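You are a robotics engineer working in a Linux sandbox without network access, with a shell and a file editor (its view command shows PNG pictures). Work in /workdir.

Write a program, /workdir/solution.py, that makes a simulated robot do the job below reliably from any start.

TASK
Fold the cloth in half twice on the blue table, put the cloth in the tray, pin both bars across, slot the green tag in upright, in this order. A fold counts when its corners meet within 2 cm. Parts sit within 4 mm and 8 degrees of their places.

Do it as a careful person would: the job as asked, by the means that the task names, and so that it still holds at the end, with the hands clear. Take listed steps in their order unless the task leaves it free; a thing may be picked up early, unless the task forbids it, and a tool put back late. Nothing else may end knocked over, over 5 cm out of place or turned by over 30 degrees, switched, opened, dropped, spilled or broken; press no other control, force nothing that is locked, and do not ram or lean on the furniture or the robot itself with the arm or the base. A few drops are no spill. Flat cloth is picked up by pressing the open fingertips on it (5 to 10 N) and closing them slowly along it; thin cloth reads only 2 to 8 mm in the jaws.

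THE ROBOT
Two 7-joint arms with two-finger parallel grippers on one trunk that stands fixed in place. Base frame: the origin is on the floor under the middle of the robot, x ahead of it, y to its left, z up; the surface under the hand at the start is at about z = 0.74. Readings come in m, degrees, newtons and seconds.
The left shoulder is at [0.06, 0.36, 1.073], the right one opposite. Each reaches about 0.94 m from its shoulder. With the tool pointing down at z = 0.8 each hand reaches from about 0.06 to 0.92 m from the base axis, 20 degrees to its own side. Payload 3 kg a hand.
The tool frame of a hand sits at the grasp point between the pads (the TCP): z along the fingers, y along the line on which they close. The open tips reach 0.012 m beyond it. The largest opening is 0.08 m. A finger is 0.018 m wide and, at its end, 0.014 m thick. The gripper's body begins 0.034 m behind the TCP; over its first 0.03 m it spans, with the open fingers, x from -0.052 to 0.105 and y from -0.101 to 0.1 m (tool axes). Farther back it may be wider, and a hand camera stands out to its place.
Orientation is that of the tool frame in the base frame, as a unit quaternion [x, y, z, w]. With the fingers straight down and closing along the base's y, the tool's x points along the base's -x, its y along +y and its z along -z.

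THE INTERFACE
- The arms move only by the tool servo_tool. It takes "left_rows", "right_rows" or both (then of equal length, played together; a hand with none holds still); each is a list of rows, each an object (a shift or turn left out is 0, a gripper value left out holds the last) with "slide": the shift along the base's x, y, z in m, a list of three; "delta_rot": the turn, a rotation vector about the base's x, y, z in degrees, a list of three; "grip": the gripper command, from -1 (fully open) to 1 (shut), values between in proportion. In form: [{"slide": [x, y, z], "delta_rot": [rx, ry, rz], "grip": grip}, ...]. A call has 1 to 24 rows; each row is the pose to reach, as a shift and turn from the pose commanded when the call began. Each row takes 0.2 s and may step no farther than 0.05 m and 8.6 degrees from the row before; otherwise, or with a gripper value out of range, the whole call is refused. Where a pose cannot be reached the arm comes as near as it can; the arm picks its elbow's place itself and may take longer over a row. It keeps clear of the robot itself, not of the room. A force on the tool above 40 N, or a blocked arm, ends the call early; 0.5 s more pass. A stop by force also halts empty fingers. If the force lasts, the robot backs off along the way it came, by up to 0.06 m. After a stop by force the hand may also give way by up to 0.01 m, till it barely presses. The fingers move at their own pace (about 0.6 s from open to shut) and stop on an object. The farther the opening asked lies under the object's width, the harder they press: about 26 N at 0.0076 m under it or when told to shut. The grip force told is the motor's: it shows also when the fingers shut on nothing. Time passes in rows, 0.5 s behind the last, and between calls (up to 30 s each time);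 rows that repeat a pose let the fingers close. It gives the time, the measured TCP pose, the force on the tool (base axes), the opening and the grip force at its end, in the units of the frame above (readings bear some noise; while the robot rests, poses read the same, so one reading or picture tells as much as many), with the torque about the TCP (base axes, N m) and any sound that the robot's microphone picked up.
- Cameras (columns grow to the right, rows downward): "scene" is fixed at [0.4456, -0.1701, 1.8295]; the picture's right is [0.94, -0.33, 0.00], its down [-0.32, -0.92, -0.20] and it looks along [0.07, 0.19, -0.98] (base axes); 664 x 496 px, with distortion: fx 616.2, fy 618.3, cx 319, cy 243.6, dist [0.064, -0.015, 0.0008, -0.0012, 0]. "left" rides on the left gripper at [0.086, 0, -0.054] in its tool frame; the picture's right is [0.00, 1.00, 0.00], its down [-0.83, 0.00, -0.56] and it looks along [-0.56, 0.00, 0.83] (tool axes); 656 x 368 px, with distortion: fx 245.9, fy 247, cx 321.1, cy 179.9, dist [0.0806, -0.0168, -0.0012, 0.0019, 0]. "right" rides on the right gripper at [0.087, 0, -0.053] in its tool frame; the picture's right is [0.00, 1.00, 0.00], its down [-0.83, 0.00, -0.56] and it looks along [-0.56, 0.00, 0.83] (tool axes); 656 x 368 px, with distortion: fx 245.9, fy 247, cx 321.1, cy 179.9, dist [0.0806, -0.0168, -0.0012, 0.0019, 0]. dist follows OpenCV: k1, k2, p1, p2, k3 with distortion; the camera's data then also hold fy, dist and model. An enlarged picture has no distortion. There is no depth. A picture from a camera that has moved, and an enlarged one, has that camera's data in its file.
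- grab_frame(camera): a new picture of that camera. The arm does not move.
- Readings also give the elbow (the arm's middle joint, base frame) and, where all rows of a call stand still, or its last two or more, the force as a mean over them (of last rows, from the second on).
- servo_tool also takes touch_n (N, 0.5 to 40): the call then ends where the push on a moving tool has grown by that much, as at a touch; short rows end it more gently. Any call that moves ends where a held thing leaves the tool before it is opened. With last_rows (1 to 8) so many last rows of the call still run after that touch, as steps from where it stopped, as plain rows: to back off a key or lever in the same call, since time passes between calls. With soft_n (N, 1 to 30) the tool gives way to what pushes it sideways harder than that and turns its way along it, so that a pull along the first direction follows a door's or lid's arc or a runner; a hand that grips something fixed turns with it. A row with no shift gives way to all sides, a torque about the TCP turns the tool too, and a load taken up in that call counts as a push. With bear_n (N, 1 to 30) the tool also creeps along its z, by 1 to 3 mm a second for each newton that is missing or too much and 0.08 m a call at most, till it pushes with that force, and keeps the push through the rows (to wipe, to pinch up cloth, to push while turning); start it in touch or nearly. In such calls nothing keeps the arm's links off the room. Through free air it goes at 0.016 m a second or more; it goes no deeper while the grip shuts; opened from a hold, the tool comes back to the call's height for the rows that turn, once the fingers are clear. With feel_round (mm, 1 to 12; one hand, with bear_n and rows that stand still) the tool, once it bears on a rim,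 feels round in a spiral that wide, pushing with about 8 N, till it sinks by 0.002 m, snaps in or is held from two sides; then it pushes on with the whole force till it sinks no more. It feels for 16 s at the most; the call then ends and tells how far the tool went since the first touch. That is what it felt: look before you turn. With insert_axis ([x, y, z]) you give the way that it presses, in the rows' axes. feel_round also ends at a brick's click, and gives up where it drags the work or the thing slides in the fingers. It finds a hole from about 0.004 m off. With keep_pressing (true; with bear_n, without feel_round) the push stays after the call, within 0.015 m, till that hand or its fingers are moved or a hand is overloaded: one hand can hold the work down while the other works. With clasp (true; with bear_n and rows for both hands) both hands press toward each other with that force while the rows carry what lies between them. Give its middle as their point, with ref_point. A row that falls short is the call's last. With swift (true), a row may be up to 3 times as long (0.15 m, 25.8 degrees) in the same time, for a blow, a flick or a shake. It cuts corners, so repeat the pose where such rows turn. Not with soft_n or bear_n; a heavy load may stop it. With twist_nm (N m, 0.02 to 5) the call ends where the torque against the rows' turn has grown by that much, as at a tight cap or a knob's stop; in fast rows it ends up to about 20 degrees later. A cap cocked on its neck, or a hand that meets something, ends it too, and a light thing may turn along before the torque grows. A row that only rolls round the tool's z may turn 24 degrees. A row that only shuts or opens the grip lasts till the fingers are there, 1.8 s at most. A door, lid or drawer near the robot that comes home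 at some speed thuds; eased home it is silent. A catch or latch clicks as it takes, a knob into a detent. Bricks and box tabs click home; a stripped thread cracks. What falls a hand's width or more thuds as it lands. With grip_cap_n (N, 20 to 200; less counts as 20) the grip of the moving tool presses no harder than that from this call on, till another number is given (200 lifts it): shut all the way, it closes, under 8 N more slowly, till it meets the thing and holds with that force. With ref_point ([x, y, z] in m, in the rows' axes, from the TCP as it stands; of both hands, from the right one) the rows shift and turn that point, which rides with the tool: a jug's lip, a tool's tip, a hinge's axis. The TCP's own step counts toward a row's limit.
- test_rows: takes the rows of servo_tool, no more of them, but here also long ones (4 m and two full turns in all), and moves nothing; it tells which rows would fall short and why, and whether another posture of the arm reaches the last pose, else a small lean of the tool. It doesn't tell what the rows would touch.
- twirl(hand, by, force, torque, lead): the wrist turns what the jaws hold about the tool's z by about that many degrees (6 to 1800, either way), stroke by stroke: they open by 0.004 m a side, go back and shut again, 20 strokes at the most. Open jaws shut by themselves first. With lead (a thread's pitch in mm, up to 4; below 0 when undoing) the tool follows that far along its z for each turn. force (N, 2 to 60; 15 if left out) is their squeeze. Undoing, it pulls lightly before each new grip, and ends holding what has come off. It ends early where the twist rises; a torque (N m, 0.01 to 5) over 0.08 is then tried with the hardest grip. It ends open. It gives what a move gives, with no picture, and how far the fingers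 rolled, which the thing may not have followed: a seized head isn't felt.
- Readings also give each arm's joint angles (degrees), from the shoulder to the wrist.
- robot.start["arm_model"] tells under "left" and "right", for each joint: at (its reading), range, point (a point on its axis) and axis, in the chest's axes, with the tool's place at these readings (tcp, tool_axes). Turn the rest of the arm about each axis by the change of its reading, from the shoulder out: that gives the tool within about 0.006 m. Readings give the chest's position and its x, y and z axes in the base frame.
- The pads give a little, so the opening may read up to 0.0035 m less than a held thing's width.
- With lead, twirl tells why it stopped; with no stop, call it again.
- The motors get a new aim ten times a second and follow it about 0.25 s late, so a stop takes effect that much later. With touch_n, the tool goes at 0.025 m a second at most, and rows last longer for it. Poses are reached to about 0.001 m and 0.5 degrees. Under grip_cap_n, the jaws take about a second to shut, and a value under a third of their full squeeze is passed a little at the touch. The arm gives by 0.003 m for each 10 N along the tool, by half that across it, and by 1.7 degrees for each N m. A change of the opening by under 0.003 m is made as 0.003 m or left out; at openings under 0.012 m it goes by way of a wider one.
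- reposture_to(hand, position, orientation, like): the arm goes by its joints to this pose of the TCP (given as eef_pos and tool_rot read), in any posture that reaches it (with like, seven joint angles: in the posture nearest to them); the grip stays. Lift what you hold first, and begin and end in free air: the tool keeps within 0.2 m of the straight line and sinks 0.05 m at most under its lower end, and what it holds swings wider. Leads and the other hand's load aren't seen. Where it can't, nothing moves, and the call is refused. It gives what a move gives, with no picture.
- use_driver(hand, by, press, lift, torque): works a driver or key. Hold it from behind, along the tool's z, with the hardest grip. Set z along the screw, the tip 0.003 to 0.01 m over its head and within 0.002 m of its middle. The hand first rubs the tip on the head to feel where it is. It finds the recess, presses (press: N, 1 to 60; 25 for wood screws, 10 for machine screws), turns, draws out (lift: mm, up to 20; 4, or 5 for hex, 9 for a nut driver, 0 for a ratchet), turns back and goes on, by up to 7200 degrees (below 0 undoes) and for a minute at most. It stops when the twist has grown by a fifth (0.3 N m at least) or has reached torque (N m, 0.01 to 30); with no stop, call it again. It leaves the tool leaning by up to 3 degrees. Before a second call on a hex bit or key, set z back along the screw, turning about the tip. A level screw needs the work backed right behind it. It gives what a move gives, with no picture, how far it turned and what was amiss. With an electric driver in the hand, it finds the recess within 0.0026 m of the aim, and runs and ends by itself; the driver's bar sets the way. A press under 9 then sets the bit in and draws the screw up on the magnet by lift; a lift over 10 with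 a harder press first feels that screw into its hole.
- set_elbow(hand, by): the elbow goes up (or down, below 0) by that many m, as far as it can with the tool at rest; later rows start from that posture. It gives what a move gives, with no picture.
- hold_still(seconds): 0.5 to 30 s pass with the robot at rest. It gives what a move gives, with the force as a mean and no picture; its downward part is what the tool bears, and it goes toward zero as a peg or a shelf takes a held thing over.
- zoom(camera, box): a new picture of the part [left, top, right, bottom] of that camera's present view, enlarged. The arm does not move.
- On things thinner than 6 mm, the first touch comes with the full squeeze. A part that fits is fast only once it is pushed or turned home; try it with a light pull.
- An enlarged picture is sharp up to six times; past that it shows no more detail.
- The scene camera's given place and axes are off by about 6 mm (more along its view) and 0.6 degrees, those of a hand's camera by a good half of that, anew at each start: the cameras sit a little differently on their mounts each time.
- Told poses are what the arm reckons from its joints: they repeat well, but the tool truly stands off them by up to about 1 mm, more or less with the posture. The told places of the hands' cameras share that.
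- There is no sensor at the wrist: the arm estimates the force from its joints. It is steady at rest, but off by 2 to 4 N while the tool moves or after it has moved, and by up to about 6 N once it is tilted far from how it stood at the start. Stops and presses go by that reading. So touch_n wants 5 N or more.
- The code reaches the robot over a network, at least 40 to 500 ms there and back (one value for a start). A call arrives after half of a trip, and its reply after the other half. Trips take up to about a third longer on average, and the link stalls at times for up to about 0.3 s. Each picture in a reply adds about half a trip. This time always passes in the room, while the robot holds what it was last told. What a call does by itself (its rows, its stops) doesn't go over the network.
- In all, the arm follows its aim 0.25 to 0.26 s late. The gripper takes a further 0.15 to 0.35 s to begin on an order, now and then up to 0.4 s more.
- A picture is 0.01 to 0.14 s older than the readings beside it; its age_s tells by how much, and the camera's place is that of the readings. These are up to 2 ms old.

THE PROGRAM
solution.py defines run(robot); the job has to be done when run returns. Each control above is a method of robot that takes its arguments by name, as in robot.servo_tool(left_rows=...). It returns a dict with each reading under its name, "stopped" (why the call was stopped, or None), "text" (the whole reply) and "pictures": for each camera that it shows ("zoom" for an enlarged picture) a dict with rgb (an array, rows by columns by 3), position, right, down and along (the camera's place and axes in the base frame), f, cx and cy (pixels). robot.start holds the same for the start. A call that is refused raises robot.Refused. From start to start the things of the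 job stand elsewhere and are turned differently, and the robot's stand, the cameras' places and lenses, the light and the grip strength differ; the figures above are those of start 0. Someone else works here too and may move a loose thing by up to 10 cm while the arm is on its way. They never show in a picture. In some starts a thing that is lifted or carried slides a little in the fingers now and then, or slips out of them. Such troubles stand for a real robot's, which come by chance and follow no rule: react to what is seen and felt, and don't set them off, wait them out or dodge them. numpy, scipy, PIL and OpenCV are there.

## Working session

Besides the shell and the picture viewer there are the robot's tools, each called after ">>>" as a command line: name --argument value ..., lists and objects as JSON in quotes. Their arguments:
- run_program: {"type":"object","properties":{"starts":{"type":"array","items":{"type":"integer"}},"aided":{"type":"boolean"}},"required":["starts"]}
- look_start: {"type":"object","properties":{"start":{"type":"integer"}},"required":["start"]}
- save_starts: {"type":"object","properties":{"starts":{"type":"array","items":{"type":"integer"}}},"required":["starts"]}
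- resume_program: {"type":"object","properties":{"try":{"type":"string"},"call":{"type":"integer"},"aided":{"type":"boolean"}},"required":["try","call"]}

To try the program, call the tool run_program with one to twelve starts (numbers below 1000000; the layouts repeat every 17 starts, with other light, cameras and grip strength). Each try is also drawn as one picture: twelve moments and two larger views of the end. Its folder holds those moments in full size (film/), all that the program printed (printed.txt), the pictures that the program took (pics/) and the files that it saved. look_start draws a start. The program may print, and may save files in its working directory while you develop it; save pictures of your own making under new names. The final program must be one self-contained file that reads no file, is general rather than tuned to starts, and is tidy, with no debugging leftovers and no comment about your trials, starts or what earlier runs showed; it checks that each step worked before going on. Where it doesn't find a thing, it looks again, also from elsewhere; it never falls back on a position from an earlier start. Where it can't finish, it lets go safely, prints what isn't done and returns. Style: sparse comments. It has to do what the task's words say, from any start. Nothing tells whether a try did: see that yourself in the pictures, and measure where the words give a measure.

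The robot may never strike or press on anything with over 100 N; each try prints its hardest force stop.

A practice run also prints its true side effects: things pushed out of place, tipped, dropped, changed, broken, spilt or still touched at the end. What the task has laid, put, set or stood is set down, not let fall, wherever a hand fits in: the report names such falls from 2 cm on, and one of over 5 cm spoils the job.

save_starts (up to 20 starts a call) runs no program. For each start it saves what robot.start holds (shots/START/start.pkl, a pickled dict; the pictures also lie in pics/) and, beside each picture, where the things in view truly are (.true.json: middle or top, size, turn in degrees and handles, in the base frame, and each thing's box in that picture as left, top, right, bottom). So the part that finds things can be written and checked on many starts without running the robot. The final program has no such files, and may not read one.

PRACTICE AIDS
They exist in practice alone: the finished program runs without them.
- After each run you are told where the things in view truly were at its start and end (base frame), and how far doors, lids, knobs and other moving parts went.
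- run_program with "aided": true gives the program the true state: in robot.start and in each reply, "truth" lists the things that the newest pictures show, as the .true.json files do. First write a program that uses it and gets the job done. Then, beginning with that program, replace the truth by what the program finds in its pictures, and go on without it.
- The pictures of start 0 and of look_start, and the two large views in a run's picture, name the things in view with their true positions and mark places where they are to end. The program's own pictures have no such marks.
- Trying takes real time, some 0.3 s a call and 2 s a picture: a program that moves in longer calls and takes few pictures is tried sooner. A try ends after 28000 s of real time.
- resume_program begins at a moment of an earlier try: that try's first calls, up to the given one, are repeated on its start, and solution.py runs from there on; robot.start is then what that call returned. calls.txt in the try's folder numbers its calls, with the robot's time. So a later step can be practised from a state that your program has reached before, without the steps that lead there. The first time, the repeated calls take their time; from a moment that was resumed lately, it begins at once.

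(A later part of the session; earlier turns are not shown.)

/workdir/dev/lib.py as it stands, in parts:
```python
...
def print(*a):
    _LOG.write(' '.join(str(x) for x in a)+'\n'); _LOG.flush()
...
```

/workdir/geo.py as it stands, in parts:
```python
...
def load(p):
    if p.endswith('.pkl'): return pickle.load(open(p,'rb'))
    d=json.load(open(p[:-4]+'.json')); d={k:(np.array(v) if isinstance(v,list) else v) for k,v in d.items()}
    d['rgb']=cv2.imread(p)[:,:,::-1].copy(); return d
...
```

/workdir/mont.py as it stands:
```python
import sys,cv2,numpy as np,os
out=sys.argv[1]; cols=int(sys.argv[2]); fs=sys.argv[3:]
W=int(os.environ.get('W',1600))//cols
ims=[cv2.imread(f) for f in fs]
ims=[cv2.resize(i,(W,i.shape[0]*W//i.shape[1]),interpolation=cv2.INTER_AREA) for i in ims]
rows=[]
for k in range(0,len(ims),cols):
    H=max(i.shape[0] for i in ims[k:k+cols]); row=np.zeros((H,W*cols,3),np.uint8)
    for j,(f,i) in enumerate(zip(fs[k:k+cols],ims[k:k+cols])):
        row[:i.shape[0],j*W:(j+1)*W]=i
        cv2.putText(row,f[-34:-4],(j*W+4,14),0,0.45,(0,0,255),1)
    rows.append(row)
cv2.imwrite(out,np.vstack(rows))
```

View /workdir/view/a.png

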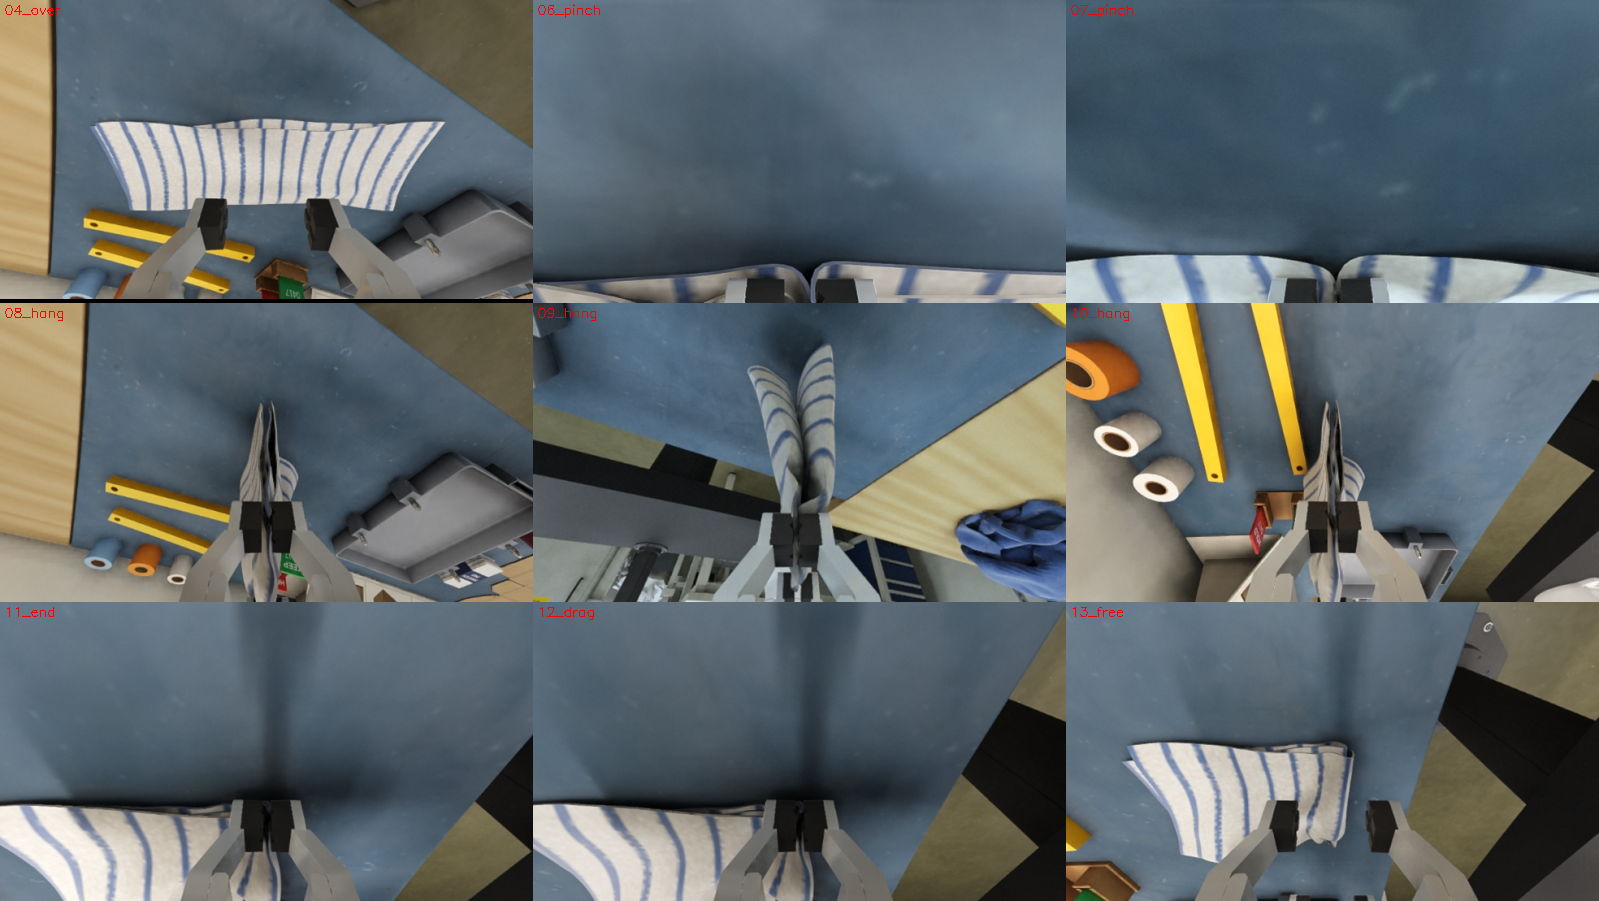

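```bash
cd /workdir; ls; cat dev/lib.py; cat dev/c.py; cat dev/e16.py; cat geo.py; cat mk.sh last.sh res.sh
```

```text
dev
geo.py
last.sh
mk.sh
mont.py
pics
res.sh
runs
shots
solution.py
start0
view
import numpy as np, cv2, pickle, time
from scipy.spatial.transform import Rotation as R, Slerp
np.set_printoptions(precision=4,suppress=True,linewidth=160)
DOWN = R.from_quat([0,1,0,0])
def rx(a): return R.from_euler('x',a,degrees=True)
def ry(a): return R.from_euler('y',a,degrees=True)
def rz(a): return R.from_euler('z',a,degrees=True)
def ori(yaw=0, pitch=0, roll=0):
    return rz(yaw)*ry(pitch)*rx(roll)*DOWN
def G(w): return float(np.clip(1-2*w/0.08,-1,1))
def V(*a): return np.array(a,float)
class Bot:
    def __init__(s, robot):
        s.r=robot; s.last=robot.start; s.n=0
        s.cmd={h:(s.pos(h),s.rot(h)) for h in('left','right')}
    def pos(s,h): return np.array(s.last[h+'_eef_pos'])
    def rot(s,h): return R.from_quat(s.last[h+'_tool_rot'])
    def force(s,h): return np.array(s.last[h+'_wrist_force'])
    def width(s,h): return s.last[h+'_grip_width']
    def sync(s,h): s.cmd[h]=(s.pos(h),s.rot(h))
    def state(s,h): return f"{h[0]} p={s.pos(h)} c={s.cmd[h][0]} F={s.force(h)} w={s.width(h)} gf={s.last[h+'_grip_force']}"
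    def play(s,paths,**kw):
        n=len(next(iter(paths.values())))
        for a in range(0,n,24):
            args={}
            for h,path in paths.items():
                p0,q0=s.cmd[h]; rows=[]
                for p,q,g in path[a:a+24]:
                    row=dict(slide=[float(v) for v in p-p0],delta_rot=[float(v) for v in (q*q0.inv()).as_rotvec(degrees=True)])
                    if g is not None: row['grip']=g
                    rows.append(row)
                args[h+'_rows']=rows
            s.last=s.r.servo_tool(**args,**kw)
            for h,path in paths.items():
                s.cmd[h]=path[a:a+24][-1][:2]
                if s.last['stopped'] or 'bear_n' in kw or 'out of reach' in s.last['text']: s.sync(h)
            print(f"t={s.last['time_s']}",' | '.join(s.state(h) for h in paths),(s.last['stopped'] or '')[:90])
            extra=[l for l in s.last['text'].split('\n') if not l.startswith(('time_s','left_','right_','chest','left joints','right joints','stopped'))]
            if extra: print('   >>',extra)
            if s.last['stopped']: break
        return s.last
    def move(s,step=0.045,turn=8,grip=None,n=1,hold=0,left=None,right=None,**kw):
        tg={h:t for h,t in(('left',left),('right',right)) if t is not None}
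        for h,(p,q) in tg.items():
            p0,q0=s.cmd[h]
            if q is None: q=q0
            n=max(n,int(np.ceil(np.linalg.norm(p-p0)/step)),int(np.ceil(np.degrees((q*q0.inv()).magnitude())/turn)))
        paths={}
        for h,(p,q) in tg.items():
            p0,q0=s.cmd[h]
            if q is None: q=q0
            w=(q*q0.inv()).as_rotvec()
            paths[h]=[(p0+(np.array(p)-p0)*t,R.from_rotvec(w*t)*q0,grip) for t in list(np.arange(1,n+1)/n)+[1]*hold]
        return s.play(paths,**kw)
    def go(s,h,p,q=None,**kw): return s.move(**{h:(np.array(p,float),q)},**kw)
    def grips(s,hs,gs,**kw):
        return s.play({h:[(*s.cmd[h],g) for g in gs] for h in hs},**kw)
    def snap(s,cam,name=None,box=None):
        r=s.r.zoom(camera=cam,box=[int(b) for b in box]) if box is not None else s.r.grab_frame(camera=cam)
        pic=r['pictures']['zoom' if box is not None else cam]
        s.truth=r.get('truth'); s.n+=1
        if name:
            cv2.imwrite(f'{s.n:02d}_{name}.png',pic['rgb'][:,:,::-1]); pickle.dump(dict(pic,truth=s.truth),open(f'{s.n:02d}_{name}.pkl','wb'))
            c=s.thing('cloth')
            if c: print(name,'cloth',c['own_corners'],'top',c['top_z'],'open',c['lies_open'],'ctr',c['centre'])
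        return pic
    def thing(s,name):
        for t in getattr(s,'truth',None) or s.last.get('truth') or []:
            if t['name']==name: return t
    def scene(s,name,c,half=0.25):
        cam=s.r.start['pictures']['scene'] if 'scene' in s.r.start.get('pictures',{}) else s.__dict__.setdefault('sc',None) or s.snap('scene')
        s.sc=cam
        q=(np.array(c)-cam['position'])@np.array([cam['right'],cam['down'],cam['along']]).T
        u,v=cam['cx']+cam['f']*q[0]/q[2],cam['cy']+cam['f']*q[1]/q[2]; r=cam['f']*half/q[2]
        return s.snap('scene',name,[max(0,u-r*1.2),max(0,v-r*.9),min(664,u+r*1.2),min(496,v+r*.9)])
    def pinch(s,h,w0,force=7,rows=10):
        s.go(h,s.cmd[h][0]-V(0,0,0.03),step=0.004,touch_n=5)
        s.grips([h],[G(w0)]*3+[G(w0*(1-(i+1)/rows)) for i in range(rows)]+[1]*3,bear_n=force)
def unit(v): return v/np.linalg.norm(v)
Z=V(0,0,1)
def corners(b):
    c=np.array(b.thing('cloth')['own_corners']); c[:,2]=0.74
    m=c.mean(0); out={}
    for p in c: out[('n' if p[0]<m[0] else 'f')+('l' if p[1]>m[1] else 'r')]=p
    return out
_LOG=open('log.txt','w')
def print(*a):
    _LOG.write(' '.join(str(x) for x in a)+'\n'); _LOG.flush()
def pinch(b,T,w0=0.04,force=5,n=8):
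    b.move(**{h:(p+Z*0.08,q) for h,(p,q) in T.items()},grip=G(w0))
    b.move(**{h:(p+Z*0.026,q) for h,(p,q) in T.items()},step=0.02)
    for h in T: b.go(h,b.cmd[h][0]-V(0,0,0.018),step=0.002,touch_n=5)
    b.play({h:[(b.cmd[h][0],b.cmd[h][1],G(w0))]*3+[(b.cmd[h][0],b.cmd[h][1],G(w0*max(0,1-(i+1)/n))) for i in range(n+2)] for h in T},bear_n=force)
def drape(b,hs,d,run,zend,N=20):
    S={h:b.cmd[h] for h in hs}
    b.play({h:[(p+d*run*t+Z*(zend-p[2])*t**1.3,q,1) for t in np.arange(1,N+1)/N] for h,(p,q) in S.items()})
def gaps(b):
    c=np.array(b.thing('cloth')['own_corners'])
    print('GAPS',[f'{i}{j}:{np.linalg.norm(c[i]-c[j])*1000:.0f}' for i in range(4) for j in range(i)])
def park(b): b.move(left=(V(0.45,0.5,1.0),ori()),right=(V(0.45,-0.55,1.0),ori()))
def popq():
    import json
    L=open('/workdir/dev/queue.txt').read().strip().split('\n')
    open('/workdir/dev/queue.txt','w').write('\n'.join(L[1:])+'\n')
    P=eval('dict('+L[0]+')'); print('PARAMS',P); return P
def rel(b,name,o,cam="left",save=True):
    pic=b.snap(cam,None); cv2.imwrite(f"{b.n:02d}_{name}.png",pic["rgb"][:,:,::-1])
    c=b.thing('cloth')
    if c is None: print('REL',name,'unseen'); return
    k=np.array(c['own_corners']); g=max(np.linalg.norm(k[i]-k[j]) for i in range(4) for j in range(i))
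    print('REL',name,((k-o)*1000).round().astype(int).tolist(),'top',c['top_z'],'maxgap %.0f'%(g*1000))
H=('left','right'); EX=V(1,0,0); EY=V(0,1,0)
def ease(b,T,speed=0.03,turn=5,hold=0,grip=None,**kw):
    n=2
    for h,(p,q) in T.items():
        p0,q0=b.cmd[h]; q=q0 if q is None else q
        n=max(n,int(np.ceil(1.57*np.linalg.norm(p-p0)/speed)),int(np.ceil(1.57*np.degrees((q*q0.inv()).magnitude())/turn)))
    ts=list(0.5-0.5*np.cos(np.pi*np.arange(1,n+1)/n))+[1]*hold; paths={}
    for h,(p,q) in T.items():
        p0,q0=b.cmd[h]; q=q0 if q is None else q; w=(q*q0.inv()).as_rotvec()
        paths[h]=[(p0+(p-p0)*t,R.from_rotvec(w*t)*q0,grip) for t in ts]
    return b.play(paths,**kw)
def shift(b,d,hs=H,**kw): b.move(**{h:(b.cmd[h][0]+d,None) for h in hs},**kw)
def bars(b): return sorted([t for t in b.truth if t['name']=='keeper bar'],key=lambda t:t['centre'][0])
def dirv(a): return V(np.cos(np.radians(a)),np.sin(np.radians(a)),0)
def ang(v): return float(np.degrees(np.arctan2(v[1],v[0])))
def flat(p,z=0.74): return V(p[0],p[1],z)
def K(b,cam='scene'):
    b.snap(cam); return np.array(b.thing('cloth')['own_corners'])
def score(b,name,u,d,cam='scene'):
    k=K(b,cam); c=b.thing('cloth'); g=max(np.linalg.norm(k[i]-k[j]) for i in range(4) for j in range(i))
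    A=(k-k.mean(0))@np.array([u,-d,Z]).T*1000; o=(k.mean(0)-b.cmd['right'][0])@np.array([u,-d,Z]).T*1000
    print('REL',name,A.round().astype(int).tolist(),'splay %.1f delta %.1f'%tuple(((A[0]+A[3]-A[1]-A[2])/2)[[0,2 if 'hang' in name else 1]]),'from tcp',o.round(),'top',c['top_z'],'ctr',c['centre'],'GAP %.0f'%(g*1000))
def pairs(name,k,o): print('REL',name,((k-o)*1000).round().astype(int).tolist(),'L',((k[0]-k[3])*1000).round(),'R',((k[1]-k[2])*1000).round())
def carry(b,mid,yaw,**kw):
    m=(b.cmd['left'][0]+b.cmd['right'][0])/2; r=rz(yaw-ang(b.cmd['left'][0]-b.cmd['right'][0])+90)
    ease(b,{h:(mid+r.apply(b.cmd[h][0]-m),r*b.cmd[h][1]) for h in H},**kw)

def origin(b): return flat([t for t in b.truth if t['name']=='tray' and 'top' in t][0]['top'],0)-V(0.545,0.215,0)
def first(b,g,O):
    k=K(b); c=k*V(1,1,0)+Z*0.74
    L=(c[0]+c[3])/2; Rr=(c[1]+c[2])/2; ey=unit(L-Rr); yaw=ang(ey)-90
    T={'left':(L-ey*0.03,ori(yaw-90,5)),'right':(Rr+ey*0.03,ori(yaw+90,5))}
    b.move(**{h:(p+Z*0.15,q) for h,(p,q) in T.items()},grip=G(0.04))
    b.move(**{h:(p+Z*0.022,q) for h,(p,q) in T.items()},step=0.03)
    for h in T: b.go(h,b.cmd[h][0]-V(0,0,0.014),step=0.002,touch_n=5)
    b.play({h:[(*b.cmd[h],G(0.04))]*3+[(*b.cmd[h],G(0.04*max(0,1-(i+1)/8))) for i in range(10)] for h in T},bear_n=5,grip_cap_n=40)
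    shift(b,Z*0.13,step=0.012)
    u=dirv(30); swing(b,O+V(0.515,-0.135,0.88)-u*0.095,30-yaw,speed=0.02,turn=3)
    drape(b,H,u,0.15,0.76)
    b.grips(H,[G(0.04)]*2); shift(b,Z*0.1,step=0.025); J(b)
    k=K(b,'left'); pairs('fold1',rz(-30).apply(k-k.mean(0)),0); return k
def shot(b,cam,name,box=None):
    pic=b.snap(cam,None,box); cv2.imwrite(f'{b.n:02d}_{name}.png',pic['rgb'][:,:,::-1]); pickle.dump(dict(pic,truth=b.truth),open(f'{b.n:02d}_{name}.pkl','wb'))
    c=b.thing('cloth'); return np.array(c['own_corners']) if c else None
def trows(b,way):
    args={}
    for h in H:
        p0,q0=b.cmd[h]
        args[h+'_rows']=[dict(slide=[float(v) for v in w[h][0]-p0],delta_rot=[float(v) for v in (w[h][1]*q0.inv()).as_rotvec(degrees=True)]) for w in way]
    return b.r.test_rows(**args)['text']
def pair(m,yaw,s,pl,pr,z):
    u=dirv(yaw); return {'left':(flat(m+u*s/2,z),ori(yaw-180,pl)),'right':(flat(m-u*s/2,z),ori(yaw,pr))}
def J(b): print('JOINTS',b.last['left_joint angles'],b.last['right_joint angles'])
def repost(b,h,p,yaw,pitch=0):
    sg=1 if h=='left' else -1; az=-sg*ang(p-V(0.06,0.36*sg,0))
    like=[az,10,0,115,0,55,az+sg*yaw]
    b.last=b.r.reposture_to(hand=h,position=[float(v) for v in p],orientation=[float(v) for v in ori(yaw,pitch).as_quat()],like=like)
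    b.cmd[h]=(p,ori(yaw,pitch)); J(b)
def press2(b,T,w0,F,n=10,cap=40,z=0.764):
    b.move(**{h:(flat(p,0.81),q) for h,(p,q) in T.items()},grip=G(w0))
    b.move(**{h:(flat(p,z if h=='right' else z+0.002),q) for h,(p,q) in T.items()},step=0.02)
    for h in T: b.go(h,b.cmd[h][0]-V(0,0,0.018),step=0.002,touch_n=5)
    b.play({h:[(*b.cmd[h],G(w0))]*3+[(*b.cmd[h],G(w0*max(0,1-(i+1)/n))) for i in range(n+2)] for h in T},bear_n=F,grip_cap_n=cap)
def rep(b,name,u,d,cam='right',box=None):
    k=shot(b,cam,name,box)
    if k is None: k=K(b,'scene')
    g=max(np.linalg.norm(k[i]-k[j]) for i in range(4) for j in range(i))
    A=(k-k.mean(0))@np.array([u,-d,Z]).T*1000; L=A[:,1] if 'hang' not in name else -A[:,2]
    print('REL',name,A.round().astype(int).tolist(),'splay %.0f delta %.0f e %.0f'%((A[0]+A[3]-A[1]-A[2])[0]/2,(L[0]+L[3]-L[1]-L[2])/2,(L[2]+L[3]-L[0]-L[1])/2),'ctr',(k.mean(0)*1000).round(),'top',b.thing('cloth')['top_z'],'w',b.width('left'),b.width('right'),'GAP %.0f'%(g*1000))
def rigid(b,m,r,m2): return {h:(m2+r.apply(b.cmd[h][0]-m),r*b.cmd[h][1]) for h in H}
def swing(b,m2,yaw,speed=0.025,turn=5,hold=2):
    m=(b.cmd['left'][0]+b.cmd['right'][0])/2; n=max(3,int(1.57*max(np.linalg.norm(m2-m)/speed,abs(yaw)/turn))+1)
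    ts=list(0.5-0.5*np.cos(np.pi*np.arange(1,n+1)/n))+[1]*hold; W=[rigid(b,m,rz(yaw*t),m+(m2-m)*t) for t in ts]
    b.play({h:[(*w[h],None) for w in W] for h in H})
def second(b,g,O):
    k=K(b,'right'); m=flat(k.mean(0)); v=unit(flat(k[0]+k[3]-k[1]-k[2],0)); u=V(v[1],-v[0],0); yaw=ang(u); m=m+v*g('dy',0)
    T={'right':(m+u*g('r',0.002),ori(yaw,g('pr',0))),'left':(m+u*g('l',0.108),ori(yaw-180,g('pl',-12)))}
    press2(b,T,g('w0',0.05),g('F',8),cap=g('cap',40)); J(b)
    k=shot(b,'right','pinch',[200,60,456,260]); shot(b,'left','pinch',[150,20,506,280]); pairs('pinch w %.4f %.4f'%(b.width('left'),b.width('right')),rz(-yaw).apply(k-m),0)
    shift(b,Z*0.18,step=0.012,hold=2)
    rep(b,'hang',u,-v); shot(b,'left','hang')
    swing(b,O+V(0.65,-0.12,0.935),90-yaw)
    rep(b,'hang',EY,EX)
    drape(b,H,-EX,0.19,0.762,22)
    rep(b,'end',EY,-EX)
    shift(b,-EX*0.03,step=0.006)
    rep(b,'drag',EY,-EX)
    b.grips(H,[G(0.035)]*2,grip_cap_n=200); shift(b,Z*0.06,step=0.02)
    rep(b,'free',EY,-EX); J(b)
def run(robot):
    b=Bot(robot); P=popq(); g=P.get; O=V(0,0,0)
    if g('full'):
        park(b); b.snap('scene'); O=origin(b)
        k=first(b,g,O); m=flat(k.mean(0),0.88); u=dirv(30)
        b.move(left=(m+u*0.2+EY*0.05,ori(-150,-12)),right=(m-u*0.02,ori(30)))
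        shot(b,'right','over')
    second(b,g,O)
import numpy as np, cv2, pickle, json
def load(p):
    if p.endswith('.pkl'): return pickle.load(open(p,'rb'))
    d=json.load(open(p[:-4]+'.json')); d={k:(np.array(v) if isinstance(v,list) else v) for k,v in d.items()}
    d['rgb']=cv2.imread(p)[:,:,::-1].copy(); return d
def axes(c): return np.array([c['right'],c['down'],c['along']],float)
def project(c,P):
    q=(np.asarray(P,float)-c['position'])@axes(c).T
    x,y=q[...,0]/q[...,2],q[...,1]/q[...,2]
    if c.get('dist') is not None:
        k1,k2,p1,p2,k3=c['dist']; r=x*x+y*y; g=1+r*(k1+r*(k2+r*k3))
        x,y=x*g+2*p1*x*y+p2*(r+2*x*x), y*g+p1*(r+2*y*y)+2*p2*x*y
    return np.stack([c['cx']+c['f']*x,c['cy']+c.get('fy',c['f'])*y],-1)
def ray(c,uv):
    uv=np.asarray(uv,float)
    K=np.array([[c['f'],0,c['cx']],[0,c.get('fy',c['f']),c['cy']],[0,0,1]])
    d=np.array(c.get('dist',[0]*5),float)
    n=cv2.undistortPointsIter(uv.reshape(-1,1,2),K,d,None,None,(3,50,1e-9)).reshape(uv.shape)
    return np.concatenate([n,np.ones(n.shape[:-1]+(1,))],-1)@axes(c)
def unproject(c,uv,z):
    d=ray(c,uv); return c['position']+d*((z-c['position'][2])/d[...,2])[...,None]
def top(c,x0,x1,y0,y1,z,res,grid=0.01):
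    xs=np.arange(x1,x0,-res); ys=np.arange(y1,y0,-res)
    X,Y=np.meshgrid(xs,ys,indexing='ij')
    uv=project(c,np.stack([X,Y,np.full_like(X,z)],-1)).astype(np.float32)
    im=cv2.remap(np.ascontiguousarray(c['rgb'][:,:,::-1]),uv[...,0],uv[...,1],cv2.INTER_CUBIC)
    if grid:
        for x in np.arange(np.ceil(x0/grid)*grid,x1,grid):
            r=int(round((x1-x)/res)); cv2.line(im,(0,r),(12,r),(0,0,255),1); cv2.putText(im,f'{x:.2f}',(12,r+4),0,0.35,(0,0,255))
            for y in np.arange(np.ceil(y0/grid)*grid,y1,grid):
                cv2.circle(im,(int(round((y1-y)/res)),r),1,(0,0,255),-1)
        for y in np.arange(np.ceil(y0/grid)*grid,y1,grid):
            r=int(round((y1-y)/res)); cv2.putText(im,f'{y:.2f}',(r-12,12),0,0.35,(0,0,255))
    return im
def tri(obs):
    A=np.zeros((3,3));b=np.zeros(3)
    for c,uv in obs:
        d=ray(c,uv);d/=np.linalg.norm(d);M=np.eye(3)-np.outer(d,d);A+=M;b+=M@c['position']
    return np.linalg.solve(A,b)
#!/bin/bash
cd /workdir; cat dev/lib.py "$@" > solution.py
#!/bin/bash
# usage: last.sh cols [glob] [run]
d=$(ls -d /workdir/runs/${3}* | tail -1); echo $d; cd $d
python3 /workdir/mont.py /workdir/view/a.png ${1:-3} ${2:-[0-9]*.png}
#!/bin/bash
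for d in $(ls -d /workdir/runs/* | tail -${1:-1}); do echo $d; grep -E "${2:-PARAMS|REL|real}" $d/log.txt | cut -c1-220; done
```

View /workdir/start0/pics/000_scene.png

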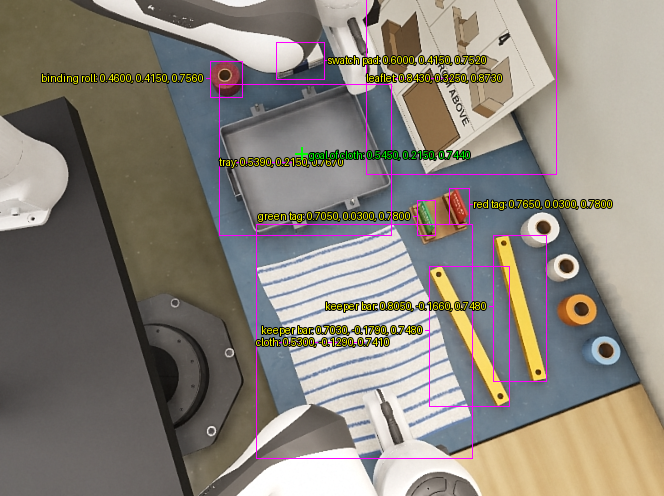

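```bash
cd /workdir; ls runs/033_start0 runs/033_start0/film; cat runs/033_start0/calls.txt | cut -c1-150; cat shots/0/pics/000_scene.true.json | python3 -c "
import json,sys
d=json.load(sys.stdin)
for t in (d if isinstance(d,list) else d.get('things',d)): print(json.dumps(t)[:600])"
```

```text
runs/033_start0:
04_over.pkl
04_over.png
06_pinch.pkl
06_pinch.png
07_pinch.pkl
07_pinch.png
08_hang.pkl
08_hang.png
09_hang.pkl
09_hang.png
10_hang.pkl
10_hang.png
11_end.pkl
11_end.png
12_drag.pkl
12_drag.png
13_free.pkl
13_free.png
calls.txt
film
film.png
log.txt
pics
printed.txt
solution.py

runs/033_start0/film:
00_0s.png
01_2s.png
02_8s.png
03_18s.png
04_25s.png
05_32s.png
06_43s.png
07_56s.png
08_61s.png
09_66s.png
10_78s.png
11_80s.png
1 2.2 s servo_tool
2 2.5 s grab_frame
3 2.8 s grab_frame
4 6.2 s servo_tool
5 8.0 s servo_tool
6 10.2 s servo_tool
7 12.3 s servo_tool
8 17.9 s servo_tool
9 20.8 s servo_tool
10 25.1 s servo_tool
11 29.9 s servo_tool
12 31.6 s servo_tool
13 33.2 s servo_tool
14 33.4 s grab_frame
15 36.6 s servo_tool
16 36.8 s grab_frame
17 37.2 s grab_frame
18 39.3 s servo_tool
19 40.6 s servo_tool
20 42.5 s servo_tool
21 44.6 s servo_tool
22 55.5 s servo_tool
23 55.8 s zoom
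24 56.1 s zoom
25 60.5 s servo_tool
26 60.7 s grab_frame
27 61.0 s grab_frame
28 66.3 s servo_tool
29 66.5 s grab_frame
30 72.3 s servo_tool
31 72.5 s grab_frame
32 74.3 s servo_tool
33 74.6 s grab_frame
34 77.9 s servo_tool
35 79.4 s servo_tool
36 79.6 s grab_frame
{"name": "cloth", "centre": [0.53, -0.129, 0.741], "corners": [[0.395, 0.058, 0.741], [0.396, -0.302, 0.742], [0.656, -0.311, 0.741], [0.655, 0.049, 0.741]], "top_z": 0.743, "own_corners": [[0.395, 0.058, 0.741], [0.396, -0.302, 0.742], [0.656, -0.311, 0.741], [0.655, 0.049, 0.741]], "lies_open": 1.0, "box": [256, 224, 472, 458]}
{"name": "blue table", "top": [0.649, 0.315, 0.74], "size": [1.31, 0.578], "yaw": -90.0}
{"name": "tray", "top": [0.545, 0.215, 0.744], "size": [0.204, 0.254], "yaw": -90.0}
{"name": "keeper bar", "centre": [0.703, -0.179, 0.748], "size": [0.25, 0.022, 0.016], "yaw": -86.0, "tilt": 0, "foot_top_z": [0.74, 0.756], "box": [429, 266, 509, 406]}
{"name": "keeper bar", "centre": [0.805, -0.166, 0.748], "size": [0.25, 0.022, 0.016], "yaw": -99.0, "tilt": 0, "foot_top_z": [0.74, 0.756], "box": [493, 235, 546, 381]}
{"name": "green tag", "centre": [0.705, 0.03, 0.78], "size": [0.05, 0.004, 0.07], "yaw": -90.0, "tilt": 0, "foot_top_z": [0.745, 0.815], "box": [417, 200, 435, 235]}
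{"name": "tray", "centre": [0.539, 0.215, 0.767], "size": [0.244, 0.272, 0.055], "yaw": -90.0, "tilt": 0, "foot_top_z": [0.74, 0.795], "box": [219, 84, 391, 235]}
{"name": "leaflet", "centre": [0.843, 0.325, 0.873], "size": [0.42, 0.193, 0.265], "yaw": -90.0, "tilt": 0, "foot_top_z": [0.74, 1.005], "box": [366, -19, 556, 174]}
{"name": "swatch pad", "centre": [0.6, 0.415, 0.752], "size": [0.093, 0.053, 0.025], "yaw": -180.0, "tilt": 0, "foot_top_z": [0.74, 0.765], "box": [276, 42, 324, 79]}
{"name": "binding roll", "centre": [0.46, 0.415, 0.756], "size": [0.054, 0.054, 0.032], "yaw": 90.0, "tilt": 0, "foot_top_z": [0.74, 0.772], "box": [210, 61, 242, 97]}
{"name": "red tag", "centre": [0.765, 0.03, 0.78], "size": [0.05, 0.004, 0.07], "yaw": -90.0, "tilt": 0, "foot_top_z": [0.745, 0.815], "box": [449, 188, 469, 224]}
{"name": "brown mailer right inner wall", "centre": [0.52, 0.514, 0.741], "handles": [[0.52, 0.493, 0.741]], "moves": "turns", "axis": [-1.0, 0.0, 0.0], "pivot": [0.52, 0.542, 0.741], "now": 0.0, "shut_open": [90.0, 0.0]}
{"name": "brown mailer right wall top", "centre": [0.52, 0.545, 0.741], "moves": "turns", "axis": [-1.0, 0.0, 0.0], "pivot": [0.52, 0.549, 0.741], "now": 0.0, "shut_open": [90.0, 0.0]}
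{"name": "brown mailer right back ear", "centre": [0.612, 0.582, 0.741], "handles": [[0.608, 0.558, 0.741]], "moves": "turns", "axis": [-1.0, 0.0, 0.0], "pivot": [0.614, 0.61, 0.741], "now": 0.0, "shut_open": [90.0, 0.0]}
{"name": "brown mailer right outer wall", "centre": [0.52, 0.578, 0.741], "moves": "turns", "axis": [-1.0, 0.0, 0.0], "pivot": [0.52, 0.607, 0.741], "now": 0.0, "shut_open": [90.0, 0.0]}
```

```bash
cd /workdir; ./last.sh 3; grep -E "REL|PARAMS|JOINTS" runs/033_start0/log.txt | cut -c1-250
```

```text
/workdir/runs/033_start0
PARAMS {'full': 1}
JOINTS [24.7, 21.2, 13.7, 124.7, -10.5, 39.9, -14.2] [8.0, 24.6, 4.6, 120.0, -12.1, 34.4, -98.0]
REL fold1 [[-2, 183, 0], [-4, -175, 1], [0, -183, -1], [7, 175, -1]] L [-9.  9.  1.] R [-4.  8.  2.]
JOINTS [10.4, 61.2, 37.8, 85.8, -29.2, 49.5, -97.2] [26.6, 25.8, -0.4, 142.7, 0.8, 11.7, -3.7]
REL pinch w 0.0078 0.0086 [[3, 166, 3], [-3, -151, 3], [2, -162, 1], [11, 157, 1]] L [-8.  9.  2.] R [-5. 11.  2.]
REL hang [[-4, 7, -3], [-6, -7, 9], [6, -5, -4], [3, 5, -1]] splay -1 delta 5 e 6 ctr [ 476. -154.  755.] top 0.94 w 0.0029 0.0049 GAP 18
REL hang [[-4, 5, -3], [-7, -7, 10], [5, -3, -5], [5, 4, -1]] splay 1 delta 5 e 7 ctr [ 646. -165.  754.] top 0.939 w 0.0029 0.0047 GAP 20
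REL end [[-5, -7, -1], [-9, -2, 2], [5, 11, 1], [10, -2, 0]] splay 5 delta -9 e 9 ctr [ 610. -162.  742.] top 0.772 w 0.003 0.004 GAP 20
REL drag [[-4, -6, -1], [-11, -4, 2], [4, 11, 1], [10, -1, 0]] splay 6 delta -7 e 10 ctr [ 581. -161.  742.] top 0.772 w 0.003 0.004 GAP 21
REL free [[-4, -7, -1], [-11, -1, 2], [4, 11, 1], [10, -2, 0]] splay 7 delta -10 e 9 ctr [ 584. -160.  742.] top 0.77 w 0.0348 0.035 GAP 21
JOINTS [8.5, 32.3, 35.6, 128.6, -28.0, 18.6, -25.5] [24.2, 10.2, 2.3, 153.1, -2.0, 16.9, -61.2]
```

View /workdir/view/a.png

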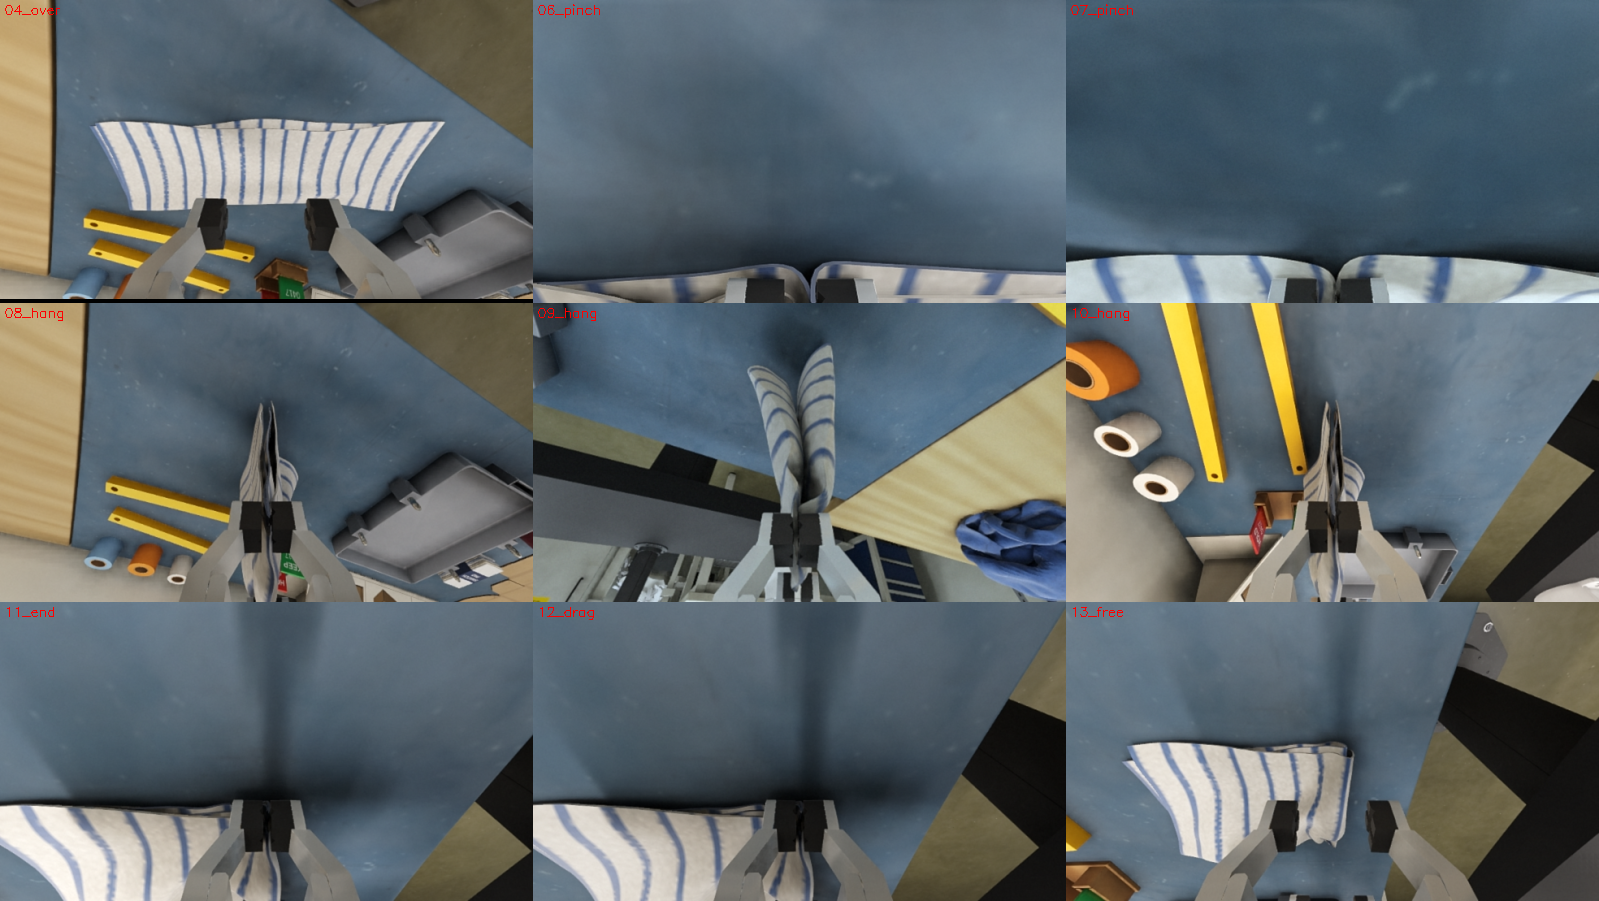

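```bash
cd /workdir; ls -la dev | head -50; for d in runs/*; do echo "$d $(grep -E 'PARAMS' $d/log.txt 2>/dev/null | head -1 | cut -c1-100) :: $(grep -E 'GAP' $d/log.txt 2>/dev/null | tail -1 | cut -c1-160)"; done
```

```text
total 108
drwxr-xr-x 2 agent agent 4096 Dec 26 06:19 .
drwxr-xr-x 8 agent agent 4096 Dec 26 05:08 ..
-rw-r--r-- 1 agent agent 5174 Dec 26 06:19 c.py
-rw-r--r-- 1 agent agent  946 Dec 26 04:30 e1.py
-rw-r--r-- 1 agent agent 2371 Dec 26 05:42 e10.py
-rw-r--r-- 1 agent agent 1917 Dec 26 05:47 e11.py
-rw-r--r-- 1 agent agent  251 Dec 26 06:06 e12.py
-rw-r--r-- 1 agent agent  804 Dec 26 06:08 e13.py
-rw-r--r-- 1 agent agent  724 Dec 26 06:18 e14.py
-rw-r--r-- 1 agent agent  796 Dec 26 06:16 e15.py
-rw-r--r-- 1 agent agent 1160 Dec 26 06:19 e16.py
-rw-r--r-- 1 agent agent 1927 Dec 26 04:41 e2.py
-rw-r--r-- 1 agent agent 1196 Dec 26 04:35 e3.py
-rw-r--r-- 1 agent agent 1414 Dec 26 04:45 e4.py
-rw-r--r-- 1 agent agent 1209 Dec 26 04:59 e5.py
-rw-r--r-- 1 agent agent 1276 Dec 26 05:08 e6.py
-rw-r--r-- 1 agent agent 1677 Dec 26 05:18 e7.py
-rw-r--r-- 1 agent agent  149 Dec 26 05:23 e8.py
-rw-r--r-- 1 agent agent 1455 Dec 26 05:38 e9.py
-rw-r--r-- 1 agent agent 2196 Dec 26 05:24 f.py
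-rw-r--r-- 1 agent agent  969 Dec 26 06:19 lay.py
-rw-r--r-- 1 agent agent 6162 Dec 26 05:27 lib.py
-rw-r--r-- 1 agent agent 5776 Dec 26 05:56 p1.py
-rw-r--r-- 1 agent agent    1 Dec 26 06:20 queue.txt
runs/002_start0  :: 
runs/003_start0  :: 
runs/004_start0  :: 
runs/005_start0  :: 
runs/006_start0  :: 
runs/007_start0  :: 
runs/008_start0  :: GAPS ['10:355', '20:365', '21:12', '30:9', '31:346', '32:356']
runs/009_start0  :: GAPS ['10:135', '20:108', '21:203', '30:59', '31:145', '32:60']
runs/010_start0  :: 
runs/011_start0  :: GAPS ['10:6', '20:7', '21:12', '30:30', '31:31', '32:27']
runs/012_start0 PARAMS {'cap': 40} :: 
runs/013_start0 PARAMS {'cap': 40, 'inset': 0.03, 'dy': 0.008, 'run': 0.17} :: 
runs/014_start0 PARAMS {'cap': 40, 'inset': 0.045, 'dy': 0.008, 'w0': 0.06, 'run': 0.15, 'lift': 0.17} :: 
runs/015_start0 PARAMS {'across': 0} :: 
runs/016_start0 PARAMS {'across': 1, 'press': 1} :: 
runs/017_start0 PARAMS {'tilt': -10} :: 
runs/018_start0 PARAMS {'cap': 40, 'inset': 0.072, 'lift': 0.19, 'run': 0.2, 'w0': 0.07, 'dy': 0.002} :: 
runs/019_start0 PARAMS {'cap': 40, 'inset': 0.085, 'lift': 0.19, 'run': 0.2, 'w0': 0.07, 'dy': 0.002} :: 
runs/020_start0 PARAMS {'cap': 40, 'inset': 0.06, 'lift': 0.19, 'run': 0.2, 'w0': 0.07, 'dy': 0.005, 'tilt': -20} :: 
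runs/021_start0 PARAMS {'tilt': -10, 'skip': 1, 'e': 0.125, 'a': 0.025, 'lift': 0.135, 'run': 0.15} :: 
runs/022_start0 PARAMS {'w0': 0.06} :: 
runs/023_start0 PARAMS {'d2': -1} :: 
runs/024_start0 PARAMS {'dy': -0.014} :: 
runs/025_start0  :: REL out [[5, -17, 10], [30, 11, -18], [-30, -18, -18], [-4, 23, 26]] splay 1.0 delta 6.5 from tcp [ 202.  -23. -318.] top 0.781 ctr [0.482, -0.11, 0.709] GAP 67
runs/025_start1  :: REL out [[-12, 13, 14], [2, -11, -14], [15, -24, -31], [-4, 21, 31]] splay -16.5 delta 34.5 from tcp [ 177.  -25. -323.] top 0.78 ctr [0.477, -0.116, 0.707] GAP
runs/025_start2  :: REL out [[178, -53, 0], [-168, 22, 0], [-179, 23, 1], [170, 8, 0]] splay 347.5 delta -45.0 from tcp [ 208.   92. -209.] top 0.761 ctr [0.595, -0.247, 0.745] GAP
runs/026_start0  :: 
runs/027_start0 PARAMS {'inset': 0.05} :: 
runs/028_start0 PARAMS {'inset': 0.005} :: 
runs/029_start0  :: 
runs/030_start0  :: 
runs/031_start0 PARAMS {'w0': 0.05} :: REL free [[183, 3, 0], [-175, -9, 1], [-182, -7, -1], [174, 12, -1]] splay 357 delta 16 e 6 ctr [ 455. -136.  742.] top 0.756 w 0.035 0.035 GAP 365
runs/032_start0  :: 
runs/033_start0 PARAMS {'full': 1} :: REL free [[-4, -7, -1], [-11, -1, 2], [4, 11, 1], [10, -2, 0]] splay 7 delta -10 e 9 ctr [ 584. -160.  742.] top 0.77 w 0.0348 0.035 GAP 21
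```

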